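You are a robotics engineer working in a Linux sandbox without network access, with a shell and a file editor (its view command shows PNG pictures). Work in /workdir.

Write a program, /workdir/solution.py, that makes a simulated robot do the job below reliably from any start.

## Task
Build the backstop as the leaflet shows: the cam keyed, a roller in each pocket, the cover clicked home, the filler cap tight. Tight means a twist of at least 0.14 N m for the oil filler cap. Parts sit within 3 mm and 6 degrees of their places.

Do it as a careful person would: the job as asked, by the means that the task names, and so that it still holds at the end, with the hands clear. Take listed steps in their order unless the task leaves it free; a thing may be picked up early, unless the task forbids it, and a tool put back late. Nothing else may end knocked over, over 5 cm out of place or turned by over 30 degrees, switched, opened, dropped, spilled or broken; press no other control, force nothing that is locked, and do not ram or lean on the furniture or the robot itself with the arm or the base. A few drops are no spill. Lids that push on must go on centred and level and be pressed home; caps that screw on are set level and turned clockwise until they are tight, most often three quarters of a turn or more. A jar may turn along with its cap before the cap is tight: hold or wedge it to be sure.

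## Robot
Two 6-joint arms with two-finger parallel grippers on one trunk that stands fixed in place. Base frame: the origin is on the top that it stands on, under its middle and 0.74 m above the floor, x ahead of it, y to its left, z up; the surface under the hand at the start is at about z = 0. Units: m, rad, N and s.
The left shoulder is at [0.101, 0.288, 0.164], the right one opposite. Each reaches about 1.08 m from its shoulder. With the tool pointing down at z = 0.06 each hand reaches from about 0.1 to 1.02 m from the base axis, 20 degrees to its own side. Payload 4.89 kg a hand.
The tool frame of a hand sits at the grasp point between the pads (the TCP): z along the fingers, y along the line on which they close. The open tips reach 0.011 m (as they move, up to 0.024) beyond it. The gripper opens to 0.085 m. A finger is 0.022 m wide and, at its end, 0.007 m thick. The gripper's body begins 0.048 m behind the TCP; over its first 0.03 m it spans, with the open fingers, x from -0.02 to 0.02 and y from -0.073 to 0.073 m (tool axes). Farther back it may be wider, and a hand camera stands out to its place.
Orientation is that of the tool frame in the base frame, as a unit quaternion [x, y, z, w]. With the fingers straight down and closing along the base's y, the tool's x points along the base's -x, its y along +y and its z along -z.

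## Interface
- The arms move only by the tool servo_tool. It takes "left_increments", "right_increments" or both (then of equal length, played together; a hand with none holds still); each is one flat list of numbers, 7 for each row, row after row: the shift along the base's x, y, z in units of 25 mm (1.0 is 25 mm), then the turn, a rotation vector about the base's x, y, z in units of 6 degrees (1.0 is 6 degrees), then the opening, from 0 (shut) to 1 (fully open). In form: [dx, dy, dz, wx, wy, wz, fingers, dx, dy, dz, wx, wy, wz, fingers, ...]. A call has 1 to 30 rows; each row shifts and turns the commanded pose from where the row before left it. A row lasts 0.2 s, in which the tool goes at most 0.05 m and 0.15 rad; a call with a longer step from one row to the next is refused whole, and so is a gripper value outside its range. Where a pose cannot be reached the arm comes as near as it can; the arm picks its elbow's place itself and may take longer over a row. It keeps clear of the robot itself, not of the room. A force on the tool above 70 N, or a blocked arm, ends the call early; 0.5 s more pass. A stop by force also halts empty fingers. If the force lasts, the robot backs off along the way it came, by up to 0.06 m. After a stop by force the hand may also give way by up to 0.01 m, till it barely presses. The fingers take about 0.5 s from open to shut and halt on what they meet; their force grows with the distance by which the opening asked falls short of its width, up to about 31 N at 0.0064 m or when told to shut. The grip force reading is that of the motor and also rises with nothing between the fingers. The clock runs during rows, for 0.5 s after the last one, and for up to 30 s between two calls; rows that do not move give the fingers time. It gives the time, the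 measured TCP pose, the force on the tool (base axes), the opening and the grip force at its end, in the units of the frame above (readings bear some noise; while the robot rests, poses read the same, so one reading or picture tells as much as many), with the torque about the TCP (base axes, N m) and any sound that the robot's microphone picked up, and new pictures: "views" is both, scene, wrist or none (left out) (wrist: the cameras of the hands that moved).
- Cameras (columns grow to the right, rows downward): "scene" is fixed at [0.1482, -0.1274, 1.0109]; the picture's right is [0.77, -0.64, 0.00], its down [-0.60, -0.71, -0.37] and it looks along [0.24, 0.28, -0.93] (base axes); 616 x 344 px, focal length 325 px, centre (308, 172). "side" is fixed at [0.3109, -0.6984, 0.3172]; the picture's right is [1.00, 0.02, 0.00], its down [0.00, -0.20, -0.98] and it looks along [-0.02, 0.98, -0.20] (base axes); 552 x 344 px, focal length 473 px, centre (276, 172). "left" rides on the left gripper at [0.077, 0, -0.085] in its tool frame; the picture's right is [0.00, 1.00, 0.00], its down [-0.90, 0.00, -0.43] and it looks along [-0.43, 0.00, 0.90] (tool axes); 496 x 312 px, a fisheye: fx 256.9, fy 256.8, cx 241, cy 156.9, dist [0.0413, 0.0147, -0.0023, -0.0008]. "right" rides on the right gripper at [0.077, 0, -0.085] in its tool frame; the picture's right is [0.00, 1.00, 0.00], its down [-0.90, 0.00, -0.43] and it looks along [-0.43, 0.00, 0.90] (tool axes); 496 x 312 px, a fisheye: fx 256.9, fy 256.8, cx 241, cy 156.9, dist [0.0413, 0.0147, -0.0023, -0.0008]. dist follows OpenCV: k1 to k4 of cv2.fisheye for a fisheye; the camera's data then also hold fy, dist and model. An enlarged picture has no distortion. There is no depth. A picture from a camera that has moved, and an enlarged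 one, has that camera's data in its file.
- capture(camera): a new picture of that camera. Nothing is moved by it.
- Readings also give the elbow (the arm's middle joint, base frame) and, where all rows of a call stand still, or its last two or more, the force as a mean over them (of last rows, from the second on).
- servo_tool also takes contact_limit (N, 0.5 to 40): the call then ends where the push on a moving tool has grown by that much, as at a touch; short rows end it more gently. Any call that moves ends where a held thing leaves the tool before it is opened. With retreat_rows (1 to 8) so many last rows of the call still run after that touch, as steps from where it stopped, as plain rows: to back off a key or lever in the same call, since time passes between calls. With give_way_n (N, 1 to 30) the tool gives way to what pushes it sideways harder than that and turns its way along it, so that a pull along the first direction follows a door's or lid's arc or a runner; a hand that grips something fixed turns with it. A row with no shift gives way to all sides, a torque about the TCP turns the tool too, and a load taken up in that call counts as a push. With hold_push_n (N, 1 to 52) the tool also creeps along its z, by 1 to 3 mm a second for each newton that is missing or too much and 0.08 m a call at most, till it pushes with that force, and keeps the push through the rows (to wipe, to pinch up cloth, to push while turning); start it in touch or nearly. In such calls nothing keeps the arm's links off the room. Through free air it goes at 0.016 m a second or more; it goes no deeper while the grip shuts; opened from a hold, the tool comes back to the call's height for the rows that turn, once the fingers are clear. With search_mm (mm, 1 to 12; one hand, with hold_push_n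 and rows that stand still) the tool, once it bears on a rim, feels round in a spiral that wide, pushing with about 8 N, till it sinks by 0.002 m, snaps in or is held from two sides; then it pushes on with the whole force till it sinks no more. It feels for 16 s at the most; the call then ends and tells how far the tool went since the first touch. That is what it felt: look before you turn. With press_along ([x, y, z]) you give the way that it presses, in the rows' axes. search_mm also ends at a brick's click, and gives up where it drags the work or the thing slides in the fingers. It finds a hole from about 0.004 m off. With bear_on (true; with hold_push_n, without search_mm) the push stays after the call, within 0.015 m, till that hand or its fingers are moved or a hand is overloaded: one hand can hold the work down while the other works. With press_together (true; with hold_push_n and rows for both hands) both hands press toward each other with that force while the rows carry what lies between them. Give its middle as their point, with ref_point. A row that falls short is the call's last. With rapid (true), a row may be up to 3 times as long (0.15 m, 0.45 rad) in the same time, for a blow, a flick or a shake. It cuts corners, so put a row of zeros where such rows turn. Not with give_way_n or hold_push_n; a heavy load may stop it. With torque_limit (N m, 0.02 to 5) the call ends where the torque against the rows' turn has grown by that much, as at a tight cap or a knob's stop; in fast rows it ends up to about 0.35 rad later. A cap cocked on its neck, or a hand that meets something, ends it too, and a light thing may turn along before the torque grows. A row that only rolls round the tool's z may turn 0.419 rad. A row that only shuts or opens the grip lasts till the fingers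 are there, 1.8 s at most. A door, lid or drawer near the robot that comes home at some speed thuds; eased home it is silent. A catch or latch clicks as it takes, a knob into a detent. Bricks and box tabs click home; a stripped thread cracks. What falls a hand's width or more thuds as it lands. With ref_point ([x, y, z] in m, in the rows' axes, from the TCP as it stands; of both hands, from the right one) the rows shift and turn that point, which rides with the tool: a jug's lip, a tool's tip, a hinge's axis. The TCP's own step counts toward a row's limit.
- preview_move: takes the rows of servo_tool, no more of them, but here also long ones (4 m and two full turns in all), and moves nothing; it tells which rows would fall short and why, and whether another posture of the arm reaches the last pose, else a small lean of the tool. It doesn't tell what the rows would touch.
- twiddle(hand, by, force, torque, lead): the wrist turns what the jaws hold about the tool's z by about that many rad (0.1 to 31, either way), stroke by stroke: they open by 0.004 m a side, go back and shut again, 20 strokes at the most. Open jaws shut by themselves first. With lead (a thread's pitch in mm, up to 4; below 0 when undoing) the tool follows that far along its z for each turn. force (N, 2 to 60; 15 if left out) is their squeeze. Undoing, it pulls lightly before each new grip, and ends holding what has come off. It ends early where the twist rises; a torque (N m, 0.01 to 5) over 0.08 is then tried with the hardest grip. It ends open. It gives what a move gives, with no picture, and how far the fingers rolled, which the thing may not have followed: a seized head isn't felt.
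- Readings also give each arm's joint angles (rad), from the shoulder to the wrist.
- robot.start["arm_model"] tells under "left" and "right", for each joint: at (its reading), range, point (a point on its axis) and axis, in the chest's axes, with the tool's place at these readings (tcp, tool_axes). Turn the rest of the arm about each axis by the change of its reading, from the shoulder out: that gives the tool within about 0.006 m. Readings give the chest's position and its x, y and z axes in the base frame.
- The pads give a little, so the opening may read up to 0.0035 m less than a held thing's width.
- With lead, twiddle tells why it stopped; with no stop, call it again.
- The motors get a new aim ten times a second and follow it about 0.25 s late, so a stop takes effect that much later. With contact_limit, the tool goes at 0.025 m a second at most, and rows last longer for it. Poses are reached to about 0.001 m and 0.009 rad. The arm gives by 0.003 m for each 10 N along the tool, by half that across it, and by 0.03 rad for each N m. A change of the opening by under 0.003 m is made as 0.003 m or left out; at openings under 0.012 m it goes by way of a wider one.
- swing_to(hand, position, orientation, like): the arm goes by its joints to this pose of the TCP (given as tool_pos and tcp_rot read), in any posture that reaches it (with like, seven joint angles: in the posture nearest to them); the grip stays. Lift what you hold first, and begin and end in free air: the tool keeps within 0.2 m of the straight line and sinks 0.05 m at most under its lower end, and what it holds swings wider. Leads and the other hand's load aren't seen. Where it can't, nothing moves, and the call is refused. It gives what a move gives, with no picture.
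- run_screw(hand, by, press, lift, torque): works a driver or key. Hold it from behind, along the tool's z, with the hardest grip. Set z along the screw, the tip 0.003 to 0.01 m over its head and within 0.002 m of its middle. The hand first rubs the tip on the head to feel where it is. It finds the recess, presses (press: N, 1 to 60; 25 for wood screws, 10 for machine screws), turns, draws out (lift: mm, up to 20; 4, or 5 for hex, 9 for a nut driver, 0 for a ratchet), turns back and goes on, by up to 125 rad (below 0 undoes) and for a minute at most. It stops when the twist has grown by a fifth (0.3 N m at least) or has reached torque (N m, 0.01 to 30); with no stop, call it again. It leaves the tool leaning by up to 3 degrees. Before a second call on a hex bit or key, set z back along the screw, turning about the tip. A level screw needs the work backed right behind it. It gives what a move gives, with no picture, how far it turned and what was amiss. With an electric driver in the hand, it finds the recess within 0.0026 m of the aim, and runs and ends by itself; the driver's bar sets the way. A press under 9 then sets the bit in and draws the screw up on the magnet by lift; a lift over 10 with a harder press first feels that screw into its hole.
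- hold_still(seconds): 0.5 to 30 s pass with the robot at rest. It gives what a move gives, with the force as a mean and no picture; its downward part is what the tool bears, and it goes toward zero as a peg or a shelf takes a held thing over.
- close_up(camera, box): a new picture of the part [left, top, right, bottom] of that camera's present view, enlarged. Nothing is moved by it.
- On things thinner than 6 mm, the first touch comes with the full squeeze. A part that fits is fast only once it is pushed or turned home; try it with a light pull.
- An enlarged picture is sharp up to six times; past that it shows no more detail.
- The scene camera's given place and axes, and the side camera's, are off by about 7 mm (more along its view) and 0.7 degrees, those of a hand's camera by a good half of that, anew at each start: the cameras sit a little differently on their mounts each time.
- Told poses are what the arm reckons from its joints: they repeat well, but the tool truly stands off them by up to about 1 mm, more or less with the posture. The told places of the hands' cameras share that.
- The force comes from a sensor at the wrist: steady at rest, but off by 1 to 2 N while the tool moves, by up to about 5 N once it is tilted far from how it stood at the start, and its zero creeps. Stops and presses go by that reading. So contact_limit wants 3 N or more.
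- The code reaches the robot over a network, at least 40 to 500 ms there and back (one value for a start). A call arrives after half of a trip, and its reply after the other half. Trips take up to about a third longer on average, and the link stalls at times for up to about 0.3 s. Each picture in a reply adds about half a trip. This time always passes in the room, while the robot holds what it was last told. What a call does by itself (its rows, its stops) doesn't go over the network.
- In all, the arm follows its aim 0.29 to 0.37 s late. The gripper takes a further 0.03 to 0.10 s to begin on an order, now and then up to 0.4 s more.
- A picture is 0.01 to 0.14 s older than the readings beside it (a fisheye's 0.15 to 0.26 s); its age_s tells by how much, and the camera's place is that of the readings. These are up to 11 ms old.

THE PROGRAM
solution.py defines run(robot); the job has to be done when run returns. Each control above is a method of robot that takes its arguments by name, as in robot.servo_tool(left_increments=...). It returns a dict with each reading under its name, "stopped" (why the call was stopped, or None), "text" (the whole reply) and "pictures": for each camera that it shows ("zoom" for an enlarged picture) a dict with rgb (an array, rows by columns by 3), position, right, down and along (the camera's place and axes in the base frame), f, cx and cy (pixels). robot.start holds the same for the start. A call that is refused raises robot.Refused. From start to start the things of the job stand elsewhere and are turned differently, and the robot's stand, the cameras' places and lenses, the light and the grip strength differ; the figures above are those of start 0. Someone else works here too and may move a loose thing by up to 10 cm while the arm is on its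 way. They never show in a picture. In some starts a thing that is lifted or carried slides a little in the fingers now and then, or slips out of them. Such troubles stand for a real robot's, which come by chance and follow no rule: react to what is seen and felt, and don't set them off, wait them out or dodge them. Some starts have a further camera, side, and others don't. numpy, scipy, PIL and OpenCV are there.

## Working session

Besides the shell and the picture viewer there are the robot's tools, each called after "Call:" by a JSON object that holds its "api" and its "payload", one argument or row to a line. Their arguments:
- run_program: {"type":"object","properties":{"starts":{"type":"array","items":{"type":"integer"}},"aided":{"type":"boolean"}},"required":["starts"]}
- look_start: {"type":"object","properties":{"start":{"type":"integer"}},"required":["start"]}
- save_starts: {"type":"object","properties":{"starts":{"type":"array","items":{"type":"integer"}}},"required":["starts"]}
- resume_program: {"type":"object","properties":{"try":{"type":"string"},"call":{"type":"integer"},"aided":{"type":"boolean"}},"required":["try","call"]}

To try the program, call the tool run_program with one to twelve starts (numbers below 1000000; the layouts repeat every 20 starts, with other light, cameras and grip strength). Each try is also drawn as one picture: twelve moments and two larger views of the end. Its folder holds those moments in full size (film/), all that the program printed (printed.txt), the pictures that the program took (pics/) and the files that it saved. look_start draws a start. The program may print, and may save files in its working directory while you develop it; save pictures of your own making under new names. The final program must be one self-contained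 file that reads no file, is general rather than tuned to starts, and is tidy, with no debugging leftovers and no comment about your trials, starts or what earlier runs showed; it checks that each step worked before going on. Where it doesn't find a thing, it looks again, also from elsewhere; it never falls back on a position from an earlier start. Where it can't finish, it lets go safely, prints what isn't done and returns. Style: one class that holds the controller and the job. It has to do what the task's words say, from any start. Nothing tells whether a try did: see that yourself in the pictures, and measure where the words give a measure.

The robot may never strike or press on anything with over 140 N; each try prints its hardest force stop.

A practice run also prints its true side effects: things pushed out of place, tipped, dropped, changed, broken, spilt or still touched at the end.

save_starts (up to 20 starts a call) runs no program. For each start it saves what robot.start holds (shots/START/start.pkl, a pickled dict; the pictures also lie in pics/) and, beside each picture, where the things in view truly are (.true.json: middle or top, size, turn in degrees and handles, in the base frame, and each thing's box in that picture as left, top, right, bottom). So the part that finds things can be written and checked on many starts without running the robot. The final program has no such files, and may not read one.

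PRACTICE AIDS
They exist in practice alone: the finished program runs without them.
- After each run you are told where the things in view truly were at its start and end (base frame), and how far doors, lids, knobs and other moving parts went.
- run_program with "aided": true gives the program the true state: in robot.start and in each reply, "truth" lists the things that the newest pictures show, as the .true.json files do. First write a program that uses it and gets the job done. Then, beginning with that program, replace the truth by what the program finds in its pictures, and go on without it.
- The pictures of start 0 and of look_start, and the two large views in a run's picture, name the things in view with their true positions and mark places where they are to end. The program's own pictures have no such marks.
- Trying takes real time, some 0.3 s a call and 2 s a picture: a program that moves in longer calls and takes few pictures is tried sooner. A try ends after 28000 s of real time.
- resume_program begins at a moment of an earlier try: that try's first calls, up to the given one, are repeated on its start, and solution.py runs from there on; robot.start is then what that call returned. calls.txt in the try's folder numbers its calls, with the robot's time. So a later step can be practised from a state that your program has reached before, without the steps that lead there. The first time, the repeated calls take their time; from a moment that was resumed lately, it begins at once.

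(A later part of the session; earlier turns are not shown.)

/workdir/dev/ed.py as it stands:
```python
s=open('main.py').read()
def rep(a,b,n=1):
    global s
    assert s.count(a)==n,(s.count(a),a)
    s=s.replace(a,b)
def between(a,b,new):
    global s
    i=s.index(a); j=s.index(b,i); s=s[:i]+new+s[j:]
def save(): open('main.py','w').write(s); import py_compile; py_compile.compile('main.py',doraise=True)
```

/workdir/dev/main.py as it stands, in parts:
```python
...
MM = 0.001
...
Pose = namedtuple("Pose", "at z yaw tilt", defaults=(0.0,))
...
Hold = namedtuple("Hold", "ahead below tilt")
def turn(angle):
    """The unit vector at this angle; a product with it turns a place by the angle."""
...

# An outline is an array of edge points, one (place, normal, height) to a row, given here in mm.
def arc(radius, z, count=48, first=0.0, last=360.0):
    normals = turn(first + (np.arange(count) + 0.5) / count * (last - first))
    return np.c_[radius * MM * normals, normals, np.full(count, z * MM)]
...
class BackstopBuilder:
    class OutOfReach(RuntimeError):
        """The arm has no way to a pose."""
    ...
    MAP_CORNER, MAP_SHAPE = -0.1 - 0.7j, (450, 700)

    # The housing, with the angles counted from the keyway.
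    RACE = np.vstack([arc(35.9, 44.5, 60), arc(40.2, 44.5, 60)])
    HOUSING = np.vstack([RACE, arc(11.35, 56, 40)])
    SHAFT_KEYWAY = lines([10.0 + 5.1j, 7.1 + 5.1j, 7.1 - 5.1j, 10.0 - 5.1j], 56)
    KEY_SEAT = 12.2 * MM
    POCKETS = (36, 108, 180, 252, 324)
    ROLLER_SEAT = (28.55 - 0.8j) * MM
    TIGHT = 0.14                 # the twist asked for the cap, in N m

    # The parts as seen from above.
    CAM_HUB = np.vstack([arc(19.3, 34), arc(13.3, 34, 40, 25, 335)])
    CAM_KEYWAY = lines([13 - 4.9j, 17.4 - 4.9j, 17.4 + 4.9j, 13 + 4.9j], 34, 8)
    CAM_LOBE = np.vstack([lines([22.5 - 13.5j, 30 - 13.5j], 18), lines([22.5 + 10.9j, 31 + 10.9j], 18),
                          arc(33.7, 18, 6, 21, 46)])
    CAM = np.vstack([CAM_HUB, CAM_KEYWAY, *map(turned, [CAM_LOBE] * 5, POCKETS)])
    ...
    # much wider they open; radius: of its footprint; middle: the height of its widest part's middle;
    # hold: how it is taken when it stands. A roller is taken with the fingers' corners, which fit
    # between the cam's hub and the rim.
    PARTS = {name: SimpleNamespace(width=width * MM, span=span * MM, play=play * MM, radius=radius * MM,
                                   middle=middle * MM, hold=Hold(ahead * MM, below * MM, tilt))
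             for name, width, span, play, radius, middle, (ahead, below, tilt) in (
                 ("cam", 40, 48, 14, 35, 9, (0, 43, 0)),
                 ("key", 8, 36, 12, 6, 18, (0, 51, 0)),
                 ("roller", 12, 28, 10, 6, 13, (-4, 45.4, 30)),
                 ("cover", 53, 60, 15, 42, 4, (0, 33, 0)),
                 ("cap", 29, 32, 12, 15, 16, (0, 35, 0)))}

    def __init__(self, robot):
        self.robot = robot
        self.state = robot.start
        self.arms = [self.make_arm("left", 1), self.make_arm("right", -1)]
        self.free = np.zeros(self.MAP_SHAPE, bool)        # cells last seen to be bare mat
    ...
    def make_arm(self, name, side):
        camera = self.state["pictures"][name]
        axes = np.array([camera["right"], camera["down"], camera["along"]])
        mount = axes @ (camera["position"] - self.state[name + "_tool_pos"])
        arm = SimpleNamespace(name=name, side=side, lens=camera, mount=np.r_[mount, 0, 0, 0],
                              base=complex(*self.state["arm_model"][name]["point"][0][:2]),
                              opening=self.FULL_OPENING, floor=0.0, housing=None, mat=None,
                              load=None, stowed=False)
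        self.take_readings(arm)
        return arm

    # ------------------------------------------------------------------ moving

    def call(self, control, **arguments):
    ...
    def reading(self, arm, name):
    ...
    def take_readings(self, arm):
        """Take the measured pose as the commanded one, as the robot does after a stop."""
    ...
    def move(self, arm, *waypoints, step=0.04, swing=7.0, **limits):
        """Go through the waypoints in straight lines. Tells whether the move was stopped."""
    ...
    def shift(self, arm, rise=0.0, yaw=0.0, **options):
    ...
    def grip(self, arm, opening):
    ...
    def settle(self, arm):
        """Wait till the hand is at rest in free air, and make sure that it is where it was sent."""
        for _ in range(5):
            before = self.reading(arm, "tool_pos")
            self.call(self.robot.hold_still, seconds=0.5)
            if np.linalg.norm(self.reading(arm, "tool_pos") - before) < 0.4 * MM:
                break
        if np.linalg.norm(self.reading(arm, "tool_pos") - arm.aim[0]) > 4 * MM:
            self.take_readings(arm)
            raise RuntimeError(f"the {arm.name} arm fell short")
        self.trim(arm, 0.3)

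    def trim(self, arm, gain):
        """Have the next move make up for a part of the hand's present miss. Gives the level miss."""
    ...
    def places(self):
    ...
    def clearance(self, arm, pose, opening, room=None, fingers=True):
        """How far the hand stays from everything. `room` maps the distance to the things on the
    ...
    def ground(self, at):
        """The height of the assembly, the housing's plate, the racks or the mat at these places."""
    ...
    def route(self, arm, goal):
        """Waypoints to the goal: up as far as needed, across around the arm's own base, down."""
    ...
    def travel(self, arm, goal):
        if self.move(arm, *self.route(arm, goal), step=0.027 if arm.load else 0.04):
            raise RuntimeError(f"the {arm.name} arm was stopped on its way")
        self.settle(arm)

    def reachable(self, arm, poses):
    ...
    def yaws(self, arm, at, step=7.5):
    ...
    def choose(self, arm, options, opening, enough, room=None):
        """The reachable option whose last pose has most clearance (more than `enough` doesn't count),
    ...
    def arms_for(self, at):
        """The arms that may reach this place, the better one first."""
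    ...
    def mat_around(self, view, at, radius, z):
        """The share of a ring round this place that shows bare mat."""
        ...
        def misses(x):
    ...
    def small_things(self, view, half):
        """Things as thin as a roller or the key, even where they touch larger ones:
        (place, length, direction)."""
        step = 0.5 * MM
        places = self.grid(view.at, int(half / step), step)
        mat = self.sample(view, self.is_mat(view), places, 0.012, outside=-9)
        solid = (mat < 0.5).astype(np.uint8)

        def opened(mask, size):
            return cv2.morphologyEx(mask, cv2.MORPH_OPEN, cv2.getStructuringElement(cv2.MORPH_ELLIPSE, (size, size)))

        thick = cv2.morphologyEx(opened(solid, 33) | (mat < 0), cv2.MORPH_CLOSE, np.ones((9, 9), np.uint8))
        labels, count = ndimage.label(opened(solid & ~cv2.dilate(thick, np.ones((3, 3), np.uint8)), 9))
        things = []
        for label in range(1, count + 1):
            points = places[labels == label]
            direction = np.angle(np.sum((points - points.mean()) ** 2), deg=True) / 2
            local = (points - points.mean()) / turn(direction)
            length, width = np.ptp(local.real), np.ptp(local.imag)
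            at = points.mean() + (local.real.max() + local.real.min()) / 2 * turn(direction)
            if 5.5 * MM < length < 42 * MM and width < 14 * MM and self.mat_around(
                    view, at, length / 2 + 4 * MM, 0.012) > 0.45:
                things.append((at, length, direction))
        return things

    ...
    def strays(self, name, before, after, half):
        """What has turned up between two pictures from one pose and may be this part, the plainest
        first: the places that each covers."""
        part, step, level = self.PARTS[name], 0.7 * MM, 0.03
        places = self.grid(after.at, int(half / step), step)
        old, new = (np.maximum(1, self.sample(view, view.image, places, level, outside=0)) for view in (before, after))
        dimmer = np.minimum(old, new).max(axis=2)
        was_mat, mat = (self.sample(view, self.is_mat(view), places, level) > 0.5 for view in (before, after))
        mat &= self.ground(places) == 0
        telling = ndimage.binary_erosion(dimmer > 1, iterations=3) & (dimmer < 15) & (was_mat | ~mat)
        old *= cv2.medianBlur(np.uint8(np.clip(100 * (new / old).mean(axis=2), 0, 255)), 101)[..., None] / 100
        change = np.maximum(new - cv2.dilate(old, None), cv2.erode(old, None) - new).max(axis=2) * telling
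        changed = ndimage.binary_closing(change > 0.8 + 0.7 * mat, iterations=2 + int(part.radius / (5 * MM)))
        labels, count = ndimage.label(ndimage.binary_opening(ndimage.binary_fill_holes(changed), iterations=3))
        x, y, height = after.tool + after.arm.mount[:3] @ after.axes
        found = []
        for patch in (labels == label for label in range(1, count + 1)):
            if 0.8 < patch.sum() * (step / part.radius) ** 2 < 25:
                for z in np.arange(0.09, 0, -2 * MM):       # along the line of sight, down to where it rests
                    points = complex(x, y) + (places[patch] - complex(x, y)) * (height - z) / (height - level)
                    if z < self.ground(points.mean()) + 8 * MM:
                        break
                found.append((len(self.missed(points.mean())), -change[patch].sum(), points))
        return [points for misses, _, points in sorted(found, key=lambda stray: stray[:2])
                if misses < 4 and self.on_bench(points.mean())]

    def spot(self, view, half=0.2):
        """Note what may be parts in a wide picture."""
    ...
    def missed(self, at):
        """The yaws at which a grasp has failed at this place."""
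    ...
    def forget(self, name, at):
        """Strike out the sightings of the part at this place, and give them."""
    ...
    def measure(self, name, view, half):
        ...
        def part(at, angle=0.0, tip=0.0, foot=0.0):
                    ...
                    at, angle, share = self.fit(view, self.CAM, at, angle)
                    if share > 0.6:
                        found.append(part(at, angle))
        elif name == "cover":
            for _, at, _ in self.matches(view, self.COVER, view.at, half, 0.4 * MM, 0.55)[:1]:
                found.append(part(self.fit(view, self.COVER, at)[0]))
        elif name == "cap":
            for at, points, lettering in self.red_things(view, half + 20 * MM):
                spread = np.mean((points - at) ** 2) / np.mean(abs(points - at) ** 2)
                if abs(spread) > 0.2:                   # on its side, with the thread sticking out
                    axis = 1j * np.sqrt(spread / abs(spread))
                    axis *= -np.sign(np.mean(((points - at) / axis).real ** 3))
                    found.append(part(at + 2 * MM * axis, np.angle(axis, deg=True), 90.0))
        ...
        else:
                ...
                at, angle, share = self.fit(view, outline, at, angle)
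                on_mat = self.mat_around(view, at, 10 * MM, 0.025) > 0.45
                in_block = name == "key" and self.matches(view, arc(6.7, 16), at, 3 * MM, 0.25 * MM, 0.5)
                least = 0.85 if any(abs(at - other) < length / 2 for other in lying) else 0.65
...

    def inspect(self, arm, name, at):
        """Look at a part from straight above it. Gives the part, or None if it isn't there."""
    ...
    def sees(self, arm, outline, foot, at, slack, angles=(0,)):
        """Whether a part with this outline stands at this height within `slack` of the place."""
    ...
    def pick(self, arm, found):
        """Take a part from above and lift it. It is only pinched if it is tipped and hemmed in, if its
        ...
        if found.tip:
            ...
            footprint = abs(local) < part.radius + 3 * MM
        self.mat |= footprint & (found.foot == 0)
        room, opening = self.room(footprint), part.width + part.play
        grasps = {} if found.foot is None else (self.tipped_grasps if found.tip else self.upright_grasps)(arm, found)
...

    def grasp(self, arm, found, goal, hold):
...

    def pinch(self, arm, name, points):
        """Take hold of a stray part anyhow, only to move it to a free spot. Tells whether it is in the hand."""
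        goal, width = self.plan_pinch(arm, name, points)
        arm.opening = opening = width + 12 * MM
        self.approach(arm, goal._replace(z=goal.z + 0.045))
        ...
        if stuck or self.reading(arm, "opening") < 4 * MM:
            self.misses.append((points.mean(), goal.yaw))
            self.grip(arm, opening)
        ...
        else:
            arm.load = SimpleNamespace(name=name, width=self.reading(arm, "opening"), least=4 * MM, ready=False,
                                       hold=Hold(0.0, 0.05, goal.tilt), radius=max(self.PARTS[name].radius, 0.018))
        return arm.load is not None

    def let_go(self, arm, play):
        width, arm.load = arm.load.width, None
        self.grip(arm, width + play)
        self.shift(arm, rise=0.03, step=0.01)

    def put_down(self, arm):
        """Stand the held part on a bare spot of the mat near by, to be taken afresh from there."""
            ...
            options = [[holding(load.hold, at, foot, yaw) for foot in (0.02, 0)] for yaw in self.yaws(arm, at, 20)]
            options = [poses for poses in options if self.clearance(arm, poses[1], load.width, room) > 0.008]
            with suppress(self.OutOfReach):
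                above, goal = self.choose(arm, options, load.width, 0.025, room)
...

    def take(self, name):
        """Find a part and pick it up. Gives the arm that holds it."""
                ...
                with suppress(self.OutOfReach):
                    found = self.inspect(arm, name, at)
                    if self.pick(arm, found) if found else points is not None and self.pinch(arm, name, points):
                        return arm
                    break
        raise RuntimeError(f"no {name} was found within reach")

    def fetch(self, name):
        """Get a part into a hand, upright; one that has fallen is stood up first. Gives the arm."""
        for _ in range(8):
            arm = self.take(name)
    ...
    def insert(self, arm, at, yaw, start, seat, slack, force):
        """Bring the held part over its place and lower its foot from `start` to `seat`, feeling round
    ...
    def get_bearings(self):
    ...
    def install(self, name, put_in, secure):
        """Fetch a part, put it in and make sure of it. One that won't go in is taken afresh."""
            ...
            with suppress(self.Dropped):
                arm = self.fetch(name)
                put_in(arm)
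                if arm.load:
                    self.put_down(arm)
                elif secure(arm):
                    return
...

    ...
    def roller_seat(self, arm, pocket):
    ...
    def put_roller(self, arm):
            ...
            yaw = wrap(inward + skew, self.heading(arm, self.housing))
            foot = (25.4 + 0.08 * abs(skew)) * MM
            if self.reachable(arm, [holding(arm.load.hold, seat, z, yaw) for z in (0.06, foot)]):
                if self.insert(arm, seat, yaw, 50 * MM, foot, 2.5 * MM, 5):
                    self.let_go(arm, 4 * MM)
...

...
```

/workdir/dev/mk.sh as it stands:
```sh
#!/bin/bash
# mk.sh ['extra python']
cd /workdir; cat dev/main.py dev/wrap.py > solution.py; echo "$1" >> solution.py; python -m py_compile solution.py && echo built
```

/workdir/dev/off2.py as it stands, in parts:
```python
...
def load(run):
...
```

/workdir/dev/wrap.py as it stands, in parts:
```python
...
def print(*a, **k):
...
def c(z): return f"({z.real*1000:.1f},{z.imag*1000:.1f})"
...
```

View /workdir/dev/o.png

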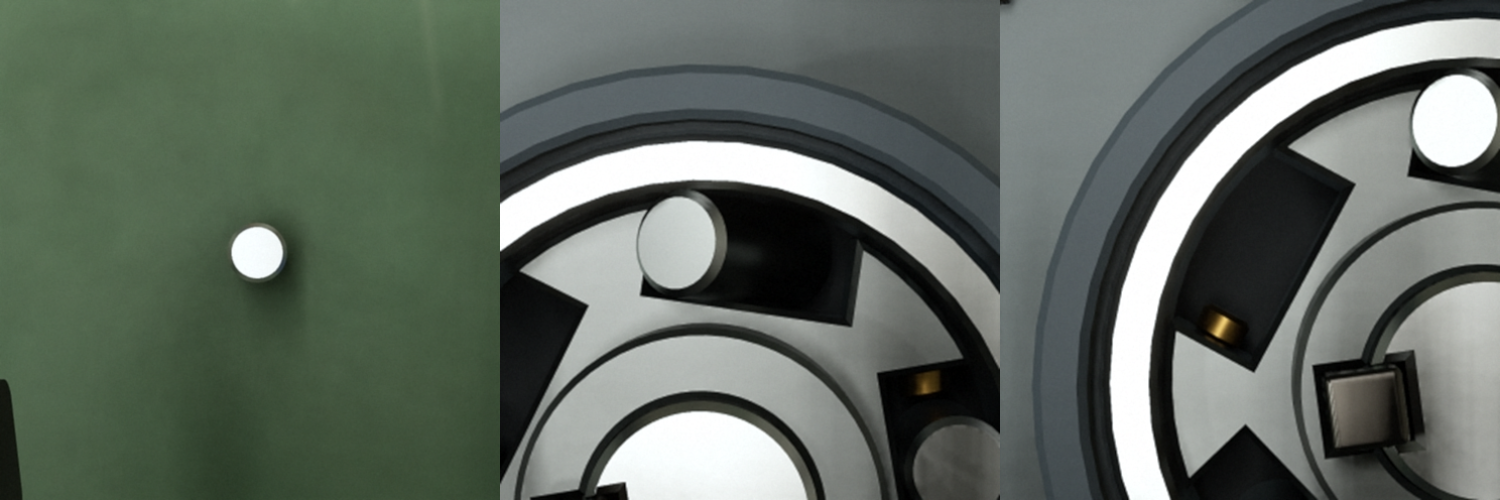

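```bash
cd /workdir/dev; cp main.py main_v5.py; cat > e50.py <<'E'
exec(open('ed.py').read())
# 1. vacated places on the mat are no strays
rep("if 0.8 < patch.sum() * (step / part.radius) ** 2 < 25:", "if 0.8 < patch.sum() * (step / part.radius) ** 2 < 25 and mat[patch].mean() < 0.85:")
# 2. key top
rep('''                on_mat = self.mat_around(view, at, 10 * MM, 0.025) > 0.45
''','''                on_mat = self.mat_around(view, at, 10 * MM, 0.025) > (0.8 if name == "key" else 0.45)
''')
rep('''        self.mat |= footprint & (found.foot == 0)
''','''        self.mat |= footprint & bool(found.tip)
''')
rep('''                    found = self.inspect(arm, name, at)
                    if self.pick(arm, found) if found else points is not None and self.pinch(arm, name, points):
                        return arm
                    break
''','''                    found = self.inspect(arm, name, at)
                    if found and (found.foot is not None or points is not None):
                        self.pick(arm, found)
                    elif points is not None:
                        self.pinch(arm, name, points)
                    if arm.load:
                        return arm
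                    break
''')
# 3. falling short is not fatal
rep('''        """Wait till the hand is at rest in free air, and make sure that it is where it was sent."""''',
    '''        """Wait till the hand is at rest in free air. Tells whether it is where it was sent."""''')
rep('''            self.take_readings(arm)
            raise RuntimeError(f"the {arm.name} arm fell short")
        self.trim(arm, 0.3)
''','''            self.take_readings(arm)
            return False
        self.trim(arm, 0.3)
        return True
''')
rep('''        if self.move(arm, *self.route(arm, goal), step=0.027 if arm.load else 0.04):
            raise RuntimeError(f"the {arm.name} arm was stopped on its way")
        self.settle(arm)
''','''        for _ in range(2):
            if self.move(arm, *self.route(arm, goal), step=0.027 if arm.load else 0.04):
                raise RuntimeError(f"the {arm.name} arm was stopped on its way")
            if self.settle(arm):
                return
        raise self.OutOfReach(f"the {arm.name} arm fell short")
''')
rep('''                arm = self.fetch(name)
                put_in(arm)
                if arm.load:
''','''                arm = self.fetch(name)
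                with suppress(self.OutOfReach):
                    put_in(arm)
                if arm.load:
''')
# roller: deeper
rep('("roller", 12, 28, 10, 6, 13, (-4, 45.4, 30)),','("roller", 12, 28, 10, 6, 13, (-5.8, 46.8, 35)),')
rep("foot = (25.4 + 0.08 * abs(skew)) * MM","foot = (22.4 + 0.08 * abs(skew)) * MM")
rep("if self.insert(arm, seat, yaw, 50 * MM, foot, 2.5 * MM, 5):","if self.insert(arm, seat, yaw, 50 * MM, foot, 3 * MM, 5):")
save()
E
python e50.py; cat > x7.py <<'E'
def SCRIPT(b):
    b.get_bearings(); b.install('cam', b.put_cam, b.secure_cam); b.install('key', b.put_key, b.secure_key)
    for i in range(5):
        y = 0.4
        b.ROLLER_SEAT = (28.55 + 1j * y) * MM
        try:
            arm = b.fetch('roller'); b.put_roller(arm)
        except b.Dropped: continue
        if arm.load: b.put_down(arm); print('RESULT', y, 'blocked'); continue
        p = b.pockets.pop(0); seat = b.roller_seat(arm, p)
        b.tag = 'trial'; b.sees(arm, b.ROLLER_TOP, 18.5 * MM, seat, 4 * MM); f = b.last_fit
        t = min((t for t in b.robot.truth if 'roller' in t['name']), key=lambda t: abs(complex(*t['centre'][:2]) - seat))
        print('RESULT', y, arm.name, p, f and c((f[0] - arm.housing) / turn(b.keyway + p)), t['tilt'], t['centre'][2])
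E
./mk.sh "$(cat x7.py)"
```

```text
built
```

Call:
{"api": "run_program", "payload": {
  "starts": [420,421,422,423,424,425],
  "aided": true
}}

```text
start 420: the program ran to its end; ended at 585 s after 304 calls; force stops 0; side effects: none; picture: runs/037_start420/film.png
truly, at the start (base frame, m): star cam middle [0.223, 0.116, 0.017], turned -158.0 degrees; black shaft key middle [0.43, 0.215, 0.022], turned -90.0 degrees; clutch roller middle [0.317, 0.142, 0.013], turned -21.0 degrees; clutch roller middle [0.364, -0.114, 0.013], turned -168.0 degrees; clutch roller middle [0.454, -0.109, 0.013], turned 81.0 degrees; clutch roller middle [0.238, -0.015, 0.013], turned -175.0 degrees; clutch roller middle [0.27, -0.01, 0.013], turned 18.0 degrees; backstop cover middle [0.346, 0.44, 0.014], turned -85.0 degrees; oil filler cap middle [0.32, 0.204, 0.012], turned 171.0 degrees; wire brush middle [0.66, 0.495, 0.02], turned -110.0 degrees; backstop leaflet middle [0.622, 0.038, 0.133], turned -80.0 degrees; masking tape middle [0.64, -0.305, 0.013], turned -90.0 degrees
truly, at the end (base frame, m): star cam middle [0.39, 0.095, 0.035], turned -89.0 degrees; black shaft key middle [0.378, 0.095, 0.042], turned -90.0 degrees; clutch roller middle [0.366, 0.111, 0.031], turned -49.0 degrees; clutch roller middle [0.398, 0.122, 0.031], turned -97.0 degrees; clutch roller middle [0.419, 0.095, 0.031], turned 146.0 degrees; clutch roller middle [0.399, 0.068, 0.031], turned -105.0 degrees; clutch roller middle [0.367, 0.078, 0.031], turned 65.0 degrees; backstop cover middle [0.346, 0.44, 0.014], turned -85.0 degrees; oil filler cap middle [0.32, 0.204, 0.012], turned 171.0 degrees; backstop leaflet middle [0.622, 0.038, 0.133], turned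 -80.0 degrees; wire brush middle [0.66, 0.495, 0.02], turned -110.0 degrees

start 421: the program ran to its end; ended at 563 s after 289 calls; force stops 0; side effects: none; picture: runs/037_start421/film.png
truly, at the start (base frame, m): star cam middle [0.223, 0.202, 0.017], turned 146.0 degrees; black shaft key middle [0.38, 0.215, 0.022], turned -90.0 degrees; clutch roller middle [0.303, 0.25, 0.013], turned -51.0 degrees; clutch roller middle [0.202, 0.071, 0.013], turned -19.0 degrees; clutch roller middle [0.335, 0.211, 0.013], turned -87.0 degrees; clutch roller middle [0.357, -0.121, 0.013], turned -40.0 degrees; clutch roller middle [0.333, -0.03, 0.013], turned -108.0 degrees; backstop cover middle [0.354, 0.375, 0.014], turned -110.0 degrees; oil filler cap middle [0.307, -0.289, 0.012], turned 33.0 degrees; backstop leaflet middle [0.586, 0.066, 0.133], turned -90.0 degrees; wire brush middle [0.61, 0.495, 0.02], turned -110.0 degrees; masking tape middle [0.59, -0.305, 0.013], turned -90.0 degrees
truly, at the end (base frame, m): star cam middle [0.34, 0.095, 0.035], turned -89.0 degrees; black shaft key middle [0.328, 0.095, 0.042], turned -90.0 degrees; clutch roller middle [0.349, 0.122, 0.031], turned -157.0 degrees; clutch roller middle [0.317, 0.078, 0.031], turned 62.0 degrees; clutch roller middle [0.317, 0.112, 0.031], turned 44.0 degrees; clutch roller middle [0.369, 0.094, 0.031], turned 54.0 degrees; clutch roller middle [0.349, 0.068, 0.031], turned 38.0 degrees; backstop cover middle [0.354, 0.375, 0.014], turned -110.0 degrees; oil filler cap middle [0.307, -0.289, 0.012], turned 33.0 degrees; backstop leaflet middle [0.586, 0.066, 0.133], turned -90.0 degrees; wire brush middle [0.61, 0.495, 0.02], turned -110.0 degrees

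start 422: the program ran to its end; ended at 447 s after 302 calls; force stops 0; side effects: none; picture: runs/037_start422/film.png
truly, at the start (base frame, m): star cam middle [0.33, 0.43, 0.017], turned -171.0 degrees; black shaft key middle [0.38, 0.165, 0.022], turned -90.0 degrees; clutch roller middle [0.266, 0.26, 0.013], turned -130.0 degrees; clutch roller middle [0.467, 0.112, 0.013], turned 139.0 degrees; clutch roller middle [0.401, -0.059, 0.013], turned -40.0 degrees; backstop cover middle [0.377, 0.263, 0.014], turned -64.0 degrees; oil filler cap middle [0.373, -0.174, 0.012], turned 54.0 degrees; backstop leaflet middle [0.599, 0.03, 0.133], turned -87.0 degrees; wire brush middle [0.61, 0.445, 0.02], turned -110.0 degrees; masking tape middle [0.59, -0.355, 0.013], turned -90.0 degrees
truly, at the end (base frame, m): star cam middle [0.34, 0.045, 0.035], turned -90.0 degrees; black shaft key middle [0.328, 0.045, 0.042], turned -90.0 degrees; clutch roller middle [0.349, 0.073, 0.031], turned 128.0 degrees; clutch roller middle [0.369, 0.045, 0.031], turned 99.0 degrees; clutch roller middle [0.349, 0.018, 0.031], turned 62.0 degrees; clutch roller middle [0.317, 0.028, 0.031], turned 77.0 degrees; clutch roller middle [0.317, 0.062, 0.031], turned 156.0 degrees; backstop cover middle [0.377, 0.263, 0.014], turned -64.0 degrees; oil filler cap middle [0.373, -0.174, 0.012], turned 54.0 degrees; backstop leaflet middle [0.599, 0.03, 0.133], turned -87.0 degrees; wire brush middle [0.61, 0.445, 0.02], turned -110.0 degrees

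start 423: the program ran to its end; ended at 590 s after 391 calls; force stops 0; side effects: none; picture: runs/037_start423/film.png
truly, at the start (base frame, m): star cam middle [0.223, 0.086, 0.017], turned -95.0 degrees; black shaft key middle [0.43, 0.215, 0.022], turned -90.0 degrees; clutch roller middle [0.525, 0.065, 0.013], turned 70.0 degrees; clutch roller middle [0.463, 0.024, 0.013], turned -137.0 degrees; clutch roller middle [0.496, -0.091, 0.013], turned 13.0 degrees; clutch roller middle [0.489, 0.064, 0.013], turned -159.0 degrees; clutch roller middle [0.171, -0.095, 0.013], turned 157.0 degrees; backstop cover middle [0.48, 0.383, 0.014], turned -8.0 degrees; oil filler cap middle [0.229, -0.064, 0.012], turned 175.0 degrees; wire brush middle [0.66, 0.495, 0.02], turned -110.0 degrees; backstop leaflet middle [0.656, 0.03, 0.133], turned -88.0 degrees; masking tape middle [0.64, -0.305, 0.013], turned -90.0 degrees
truly, at the end (base frame, m): star cam middle [0.389, 0.095, 0.035], turned -89.0 degrees; black shaft key middle [0.377, 0.095, 0.042], turned -90.0 degrees; clutch roller middle [0.399, 0.122, 0.031], turned 89.0 degrees; clutch roller middle [0.399, 0.067, 0.031], turned 6.0 degrees; clutch roller middle [0.367, 0.078, 0.031], turned 83.0 degrees; clutch roller middle [0.418, 0.095, 0.031], turned -167.0 degrees; clutch roller middle [0.166, -0.071, 0.006], turned -166.0 degrees; backstop cover middle [0.48, 0.383, 0.014], turned -8.0 degrees; oil filler cap middle [0.229, -0.064, 0.012], turned 175.0 degrees; backstop leaflet middle [0.656, 0.03, 0.133], turned -88.0 degrees

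start 424: the program ran to its end; ended at 504 s after 293 calls; force stops 0; side effects: none; picture: runs/037_start424/film.png
truly, at the start (base frame, m): star cam middle [0.239, 0.173, 0.017], turned -65.0 degrees; black shaft key middle [0.43, 0.215, 0.022], turned -90.0 degrees; clutch roller middle [0.24, 0.027, 0.013], turned 75.0 degrees; clutch roller middle [0.368, 0.223, 0.013], turned -61.0 degrees; clutch roller middle [0.294, -0.066, 0.013], turned -34.0 degrees; clutch roller middle [0.464, -0.238, 0.013], turned 34.0 degrees; clutch roller middle [0.404, -0.015, 0.013], turned -174.0 degrees; backstop cover middle [0.271, 0.412, 0.014], turned 88.0 degrees; oil filler cap middle [0.42, -0.185, 0.012], turned -62.0 degrees; masking tape middle [0.64, -0.305, 0.013], turned -90.0 degrees; wire brush middle [0.66, 0.495, 0.02], turned -110.0 degrees; backstop leaflet middle [0.584, 0.085, 0.133], turned -88.0 degrees
truly, at the end (base frame, m): star cam middle [0.389, 0.095, 0.035], turned -89.0 degrees; black shaft key middle [0.377, 0.095, 0.042], turned -90.0 degrees; clutch roller middle [0.366, 0.078, 0.031], turned -146.0 degrees; clutch roller middle [0.398, 0.123, 0.031], turned -163.0 degrees; clutch roller middle [0.367, 0.112, 0.031], turned -93.0 degrees; clutch roller middle [0.419, 0.095, 0.031], turned -112.0 degrees; clutch roller middle [0.399, 0.068, 0.031], turned 7.0 degrees; backstop cover middle [0.271, 0.412, 0.014], turned 88.0 degrees; oil filler cap middle [0.42, -0.185, 0.012], turned -62.0 degrees; backstop leaflet middle [0.584, 0.085, 0.133], turned -88.0 degrees; wire brush middle [0.66, 0.495, 0.02], turned -110.0 degrees

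start 425: the program ran to its end; ended at 456 s after 312 calls; force stops 0; side effects: none; picture: runs/037_start425/film.png
truly, at the start (base frame, m): star cam middle [0.233, 0.162, 0.017], turned 81.0 degrees; black shaft key middle [0.43, 0.215, 0.022], turned -90.0 degrees; clutch roller middle [0.525, 0.0, 0.013], turned -102.0 degrees; clutch roller middle [0.526, 0.048, 0.013], turned 119.0 degrees; clutch roller middle [0.153, -0.218, 0.013], turned -131.0 degrees; clutch roller middle [0.347, -0.043, 0.013], turned -43.0 degrees; clutch roller middle [0.4, -0.006, 0.013], turned -7.0 degrees; backstop cover middle [0.352, 0.3, 0.014], turned 147.0 degrees; oil filler cap middle [0.226, 0.035, 0.012], turned 29.0 degrees; backstop leaflet middle [0.662, 0.135, 0.133], turned -90.0 degrees; wire brush middle [0.66, 0.495, 0.02], turned -110.0 degrees; masking tape middle [0.64, -0.305, 0.013], turned -90.0 degrees
truly, at the end (base frame, m): star cam middle [0.39, 0.095, 0.035], turned -89.0 degrees; black shaft key middle [0.378, 0.095, 0.042], turned -88.0 degrees; clutch roller middle [0.399, 0.068, 0.031], turned -75.0 degrees; clutch roller middle [0.419, 0.096, 0.031], turned 19.0 degrees; clutch roller middle [0.399, 0.122, 0.031], turned 130.0 degrees; clutch roller middle [0.367, 0.111, 0.031], turned 129.0 degrees; clutch roller middle [0.367, 0.078, 0.031], turned 111.0 degrees; backstop cover middle [0.352, 0.3, 0.014], turned 147.0 degrees; oil filler cap middle [0.226, 0.035, 0.012], turned 29.0 degrees; backstop leaflet middle [0.662, 0.135, 0.133], turned -90.0 degrees
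```

```bash
cd /workdir/runs; grep -h "RESULT\|insert\|DROP" 037_*/log.txt | grep -B1 "RESULT\|DROP" | grep -v "^--" | awk '/insert/{printf "%s %s ", $4, $6; next} {print}' | cut -c1-90; grep -c "fall short" 037_*/log.txt; grep -h "pick roller False" 037_*/log.txt
```

```text
True 22.9 RESULT 0.4 left 324 (28.9,0.6) 0 0.031
True 23.0 RESULT 0.4 right 36 (28.4,0.1) 0 0.031
True 22.7 RESULT 0.4 right 108 (28.7,0.7) 0 0.031
True 23.1 RESULT 0.4 right 180 (28.7,0.2) 0 0.031
True 22.7 RESULT 0.4 right 252 (28.7,0.4) 0 0.031
True 22.4 RESULT 0.4 left 252 (28.8,0.1) 0 0.031
True 22.6 RESULT 0.4 left 324 (28.7,0.1) 0 0.031
True 22.3 RESULT 0.4 left 36 (28.4,-0.0) 0 0.031
True 22.9 RESULT 0.4 right 108 (28.7,-0.1) 0 0.031
True 22.6 RESULT 0.4 right 180 (28.9,-0.7) 0 0.031
True 22.3 RESULT 0.4 left 252 (28.9,0.4) 0 0.031
True 22.6 RESULT 0.4 left 180 (28.4,-0.0) 0 0.031
True 22.6 RESULT 0.4 left 36 (29.0,0.3) 0 0.031
True 22.6 RESULT 0.4 right 108 (28.2,0.0) 0 0.031
True 22.7 RESULT 0.4 right 324 (28.4,-0.0) 0 0.031
True 22.5 RESULT 0.4 left 180 (28.4,0.5) 0 0.031
True 22.7 RESULT 0.4 left 108 (29.0,-0.4) 0 0.031
True 22.5 RESULT 0.4 right 36 (28.9,0.4) 0 0.031
[312] t=474 DROPPED at (191.8,-75.6) 146
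True 22.6 RESULT 0.4 left 252 (28.8,-0.2) 0 0.031
True 22.1 RESULT 0.4 left 252 (29.0,0.7) 0 0.031
True 22.8 RESULT 0.4 left 36 (29.0,-0.0) 0 0.031
True 22.7 RESULT 0.4 right 108 (28.2,0.9) 0 0.031
True 22.1 RESULT 0.4 right 324 (29.2,0.1) 0 0.031
True 22.1 RESULT 0.4 right 180 (28.9,0.1) 0 0.031
True 22.6 RESULT 0.4 left 180 (28.5,0.7) 0 0.031
True 22.8 RESULT 0.4 right 108 (28.4,-0.0) 0 0.031
True 22.3 RESULT 0.4 right 36 (28.3,-0.1) 0 0.031
True 21.9 RESULT 0.4 right 324 (28.3,0.4) 0 0.031
True 22.5 RESULT 0.4 left 252 (29.3,0.4) 0 0.031
037_start420/log.txt:0
037_start421/log.txt:1
037_start422/log.txt:0
037_start423/log.txt:0
037_start424/log.txt:0
037_start425/log.txt:0
```

```bash
cd /workdir/dev; cat > e51.py <<'E'
exec(open('ed.py').read())
rep("ROLLER_SEAT = (28.55 - 0.8j) * MM","ROLLER_SEAT = (28.55 - 0.3j) * MM")
rep('''

# An outline is an array''','''

def drawn_back(pose, rise):
    """The pose that lies so much higher along the tool's own axis."""
    return pose._replace(at=pose.at + rise * np.tan(np.radians(pose.tilt)) * turn(pose.yaw), z=pose.z + rise)


def elongation(points):
    """How drawn out a patch is, from 0 to 1, turned by twice the angle of its long axis."""
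    return np.mean((points - points.mean()) ** 2) / np.mean(abs(points - points.mean()) ** 2)


# An outline is an array''')
rep("direction = np.angle(np.sum((points - points.mean()) ** 2), deg=True) / 2","direction = np.angle(elongation(points), deg=True) / 2")
rep("spread = np.mean((points - at) ** 2) / np.mean(abs(points - at) ** 2)","spread = elongation(points)")
rep("if z < self.ground(points.mean()) + 8 * MM:","if z < self.ground(points.mean()) + max(8 * MM, part.radius / 3):")
between("    def pinch(self, arm, name, points):","        arm.opening = opening = width + 12 * MM",'''    def plan_overturn(self, arm, name, points):
        """The same for a cam or cover that may lie the wrong way up: the tool is tilted so far that the
        opposite tilt turns it over. The cover is taken by its wall, the cam across its widest."""
        at, spread = points.mean(), elongation(points)
        asides, z, width = ((-12 + 32j, -12 - 32j), 0.038, 0.028) if name == "cover" else ((-3,), 0.031, 0.07)
        poses = [Pose(at + aside * MM * turn(yaw), self.ground(at) + z, yaw, -50)
                 for yaw, aside in product(self.yaws(arm, at, 10), asides)
                 if name == "cover" or abs(spread) < 0.12 or (spread / turn(2 * yaw)).real < -0.9 * abs(spread)]
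        room = self.room(abs(self.places() - at) < self.PARTS[name].radius + 0.012)
        options = [[pose._replace(z=pose.z + 0.045), pose] for pose in poses
                   if self.clearance(arm, pose, width + 12 * MM, room, fingers=False) > 0]
        return self.choose(arm, options, width + 12 * MM, 0.01, room)[1], width

    def pinch(self, arm, name, points):
        """Take hold of a stray part anyhow, only to move it to a free spot. Tells whether it is in the hand.
        A cam or cover that lies flat on the mat and yet can't be made out is to be turned over."""
        at = points.mean()
        overturn = name in ("cam", "cover") and (len(self.missed(at)) + (np.mean(self.ground(points) > 0) < 0.05)) % 2
        goal, width = (self.plan_overturn if overturn else self.plan_pinch)(arm, name, points)
''')
rep("            self.misses.append((points.mean(), goal.yaw))","            self.misses.append((at, goal.yaw))")
rep('''            arm.load = SimpleNamespace(name=name, width=self.reading(arm, "opening"), least=4 * MM, ready=False,
                                       hold=Hold(0.0, 0.05, goal.tilt), radius=max(self.PARTS[name].radius, 0.018))
''','''            hold = Hold((at - goal.at) / turn(goal.yaw), 0.05, 70 if overturn else goal.tilt)
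            arm.load = SimpleNamespace(name=name, width=self.reading(arm, "opening"), least=4 * MM, hold=hold,
                                       radius=max(self.PARTS[name].radius, 0.018), ready=False)
''')
rep('''        self.grip(arm, width + play)
        self.shift(arm, rise=0.03, step=0.01)
''','''        self.grip(arm, min(width + play, self.FULL_OPENING))
        self.move(arm, drawn_back(arm.pose, 0.03), step=0.01)
''')
rep('''            options = [poses for poses in options if self.clearance(arm, poses[1], load.width, room) > 0.008]
''','''            options = [[above, goal] for above, goal in options if all(
                self.clearance(arm, pose, load.width, room) > 0.008 for pose in (goal, drawn_back(goal, 0.03)))]
''')
save()
E
python e51.py; cat > x8.py <<'E'
def truth(b, name):
    b.robot.hold_still(seconds=1.5)
    for cam in ('scene', b.at_work.name):
        for t in b.robot.capture(camera=cam).get('truth') or []:
            if name in t['name']: print('      TRUTH', t['name'], t['centre'], 'tilt', t['tilt']); return
def spoil(b, name, tilt0, tilt1):
    at = max((s for s in b.sightings if s.name == name), key=lambda s: s.share).at
    arm = b.arms_for(at)[0]; f = b.inspect(arm, name, at); b.forget(name, at); part = b.PARTS[name]
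    room = b.room(abs(b.places() - f.at) < part.radius + 0.004)
    top = 0.027 if name == 'cover' else 0.034; low = 0.008 if name == 'cover' else 0.019
    z = low + 0.021 * turn(tilt0).real + 0.011 * abs(turn(tilt0).imag)
    opts = [[Pose(f.at + 0.008 * np.sign(tilt0) * turn(y), z + h, y, tilt0) for h in (0.025, 0)] for y in b.yaws(arm, f.at, 10)]
    goal = b.choose(arm, opts, part.width + part.play, 0.01, room)[1]
    f.tip = 1
    b.grasp(arm, f, goal, Hold(0, 0.05, tilt1)); b.put_down(arm); b.sightings.pop(); truth(b, name)
def SCRIPT(b):
    b.get_bearings()
    for name in ('cover', 'cam'):
        try:
            spoil(b, name, -45, 70)
            b.misses = []
            for _ in range(6):
                arm = b.take(name)
                if arm.load.ready: b.put_down(arm); print('RESULT', name, 'ready'); break
                b.put_down(arm); truth(b, name)
        except RuntimeError as e: print('RESULT', name, repr(e))
E
./mk.sh "$(cat x8.py)"
```

```text
built
```

Call:
{"api": "run_program", "payload": {
  "starts": [420,421,424],
  "aided": true
}}

```text
start 420: the program ran to its end; ended at 1879 s after 901 calls; force stops 0; side effects: none; picture: runs/038_start420/film.png
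truly, at the start (base frame, m): star cam middle [0.223, 0.116, 0.017], turned -158.0 degrees; black shaft key middle [0.43, 0.215, 0.022], turned -90.0 degrees; clutch roller middle [0.317, 0.142, 0.013], turned -21.0 degrees; clutch roller middle [0.364, -0.114, 0.013], turned -168.0 degrees; clutch roller middle [0.454, -0.109, 0.013], turned 81.0 degrees; clutch roller middle [0.238, -0.015, 0.013], turned -175.0 degrees; clutch roller middle [0.27, -0.01, 0.013], turned 18.0 degrees; backstop cover middle [0.346, 0.44, 0.014], turned -85.0 degrees; oil filler cap middle [0.32, 0.204, 0.012], turned 171.0 degrees; wire brush middle [0.66, 0.495, 0.02], turned -110.0 degrees; backstop leaflet middle [0.622, 0.038, 0.133], turned -80.0 degrees; masking tape middle [0.64, -0.305, 0.013], turned -90.0 degrees
truly, at the end (base frame, m): star cam middle [0.356, 0.436, 0.026], turned -112.0 degrees; black shaft key middle [0.43, 0.215, 0.022], turned -90.0 degrees; clutch roller middle [0.317, 0.142, 0.013], turned -21.0 degrees; clutch roller middle [0.364, -0.114, 0.013], turned -168.0 degrees; clutch roller middle [0.454, -0.109, 0.013], turned 81.0 degrees; clutch roller middle [0.238, -0.015, 0.013], turned -175.0 degrees; clutch roller middle [0.27, -0.01, 0.013], turned 18.0 degrees; backstop cover middle [0.231, 0.125, 0.014], turned 76.0 degrees; oil filler cap middle [0.32, 0.204, 0.012], turned 171.0 degrees; backstop leaflet middle [0.622, 0.038, 0.133], turned -80.0 degrees

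start 421: the program ran to its end; ended at 1316 s after 633 calls; force stops 1, the hardest at 76 N; side effects: none; picture: runs/038_start421/film.png
truly, at the start (base frame, m): star cam middle [0.223, 0.202, 0.017], turned 146.0 degrees; black shaft key middle [0.38, 0.215, 0.022], turned -90.0 degrees; clutch roller middle [0.303, 0.25, 0.013], turned -51.0 degrees; clutch roller middle [0.202, 0.071, 0.013], turned -19.0 degrees; clutch roller middle [0.335, 0.211, 0.013], turned -87.0 degrees; clutch roller middle [0.357, -0.121, 0.013], turned -40.0 degrees; clutch roller middle [0.333, -0.03, 0.013], turned -108.0 degrees; backstop cover middle [0.354, 0.375, 0.014], turned -110.0 degrees; oil filler cap middle [0.307, -0.289, 0.012], turned 33.0 degrees; backstop leaflet middle [0.586, 0.066, 0.133], turned -90.0 degrees; wire brush middle [0.61, 0.495, 0.02], turned -110.0 degrees; masking tape middle [0.59, -0.305, 0.013], turned -90.0 degrees
truly, at the end (base frame, m): star cam middle [0.164, -0.148, 0.017], turned -105.0 degrees; black shaft key middle [0.38, 0.215, 0.022], turned -90.0 degrees; clutch roller middle [0.303, 0.25, 0.013], turned -51.0 degrees; clutch roller middle [0.202, 0.071, 0.013], turned -19.0 degrees; clutch roller middle [0.335, 0.211, 0.013], turned -87.0 degrees; clutch roller middle [0.357, -0.121, 0.013], turned -40.0 degrees; clutch roller middle [0.333, -0.03, 0.013], turned -108.0 degrees; backstop cover middle [0.41, -0.334, 0.014], turned 172.0 degrees; oil filler cap middle [0.307, -0.289, 0.012], turned 33.0 degrees

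start 424: the program ran to its end; ended at 754 s after 390 calls; force stops 0; side effects: none; picture: runs/038_start424/film.png
truly, at the start (base frame, m): star cam middle [0.239, 0.173, 0.017], turned -65.0 degrees; black shaft key middle [0.43, 0.215, 0.022], turned -90.0 degrees; clutch roller middle [0.24, 0.027, 0.013], turned 75.0 degrees; clutch roller middle [0.368, 0.223, 0.013], turned -61.0 degrees; clutch roller middle [0.294, -0.066, 0.013], turned -34.0 degrees; clutch roller middle [0.464, -0.238, 0.013], turned 34.0 degrees; clutch roller middle [0.404, -0.015, 0.013], turned -174.0 degrees; backstop cover middle [0.271, 0.412, 0.014], turned 88.0 degrees; oil filler cap middle [0.42, -0.185, 0.012], turned -62.0 degrees; masking tape middle [0.64, -0.305, 0.013], turned -90.0 degrees; wire brush middle [0.66, 0.495, 0.02], turned -110.0 degrees; backstop leaflet middle [0.584, 0.085, 0.133], turned -88.0 degrees
truly, at the end (base frame, m): star cam middle [0.213, 0.116, 0.017], turned 124.0 degrees; black shaft key middle [0.43, 0.215, 0.022], turned -90.0 degrees; clutch roller middle [0.24, 0.027, 0.013], turned 75.0 degrees; clutch roller middle [0.368, 0.223, 0.013], turned -61.0 degrees; clutch roller middle [0.294, -0.066, 0.013], turned -34.0 degrees; clutch roller middle [0.464, -0.238, 0.013], turned 34.0 degrees; clutch roller middle [0.404, -0.015, 0.013], turned -174.0 degrees; backstop cover middle [0.14, -0.124, 0.014], turned -179.0 degrees; oil filler cap middle [0.42, -0.185, 0.012], turned -62.0 degrees; backstop leaflet middle [0.584, 0.085, 0.133], turned -88.0 degrees
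```

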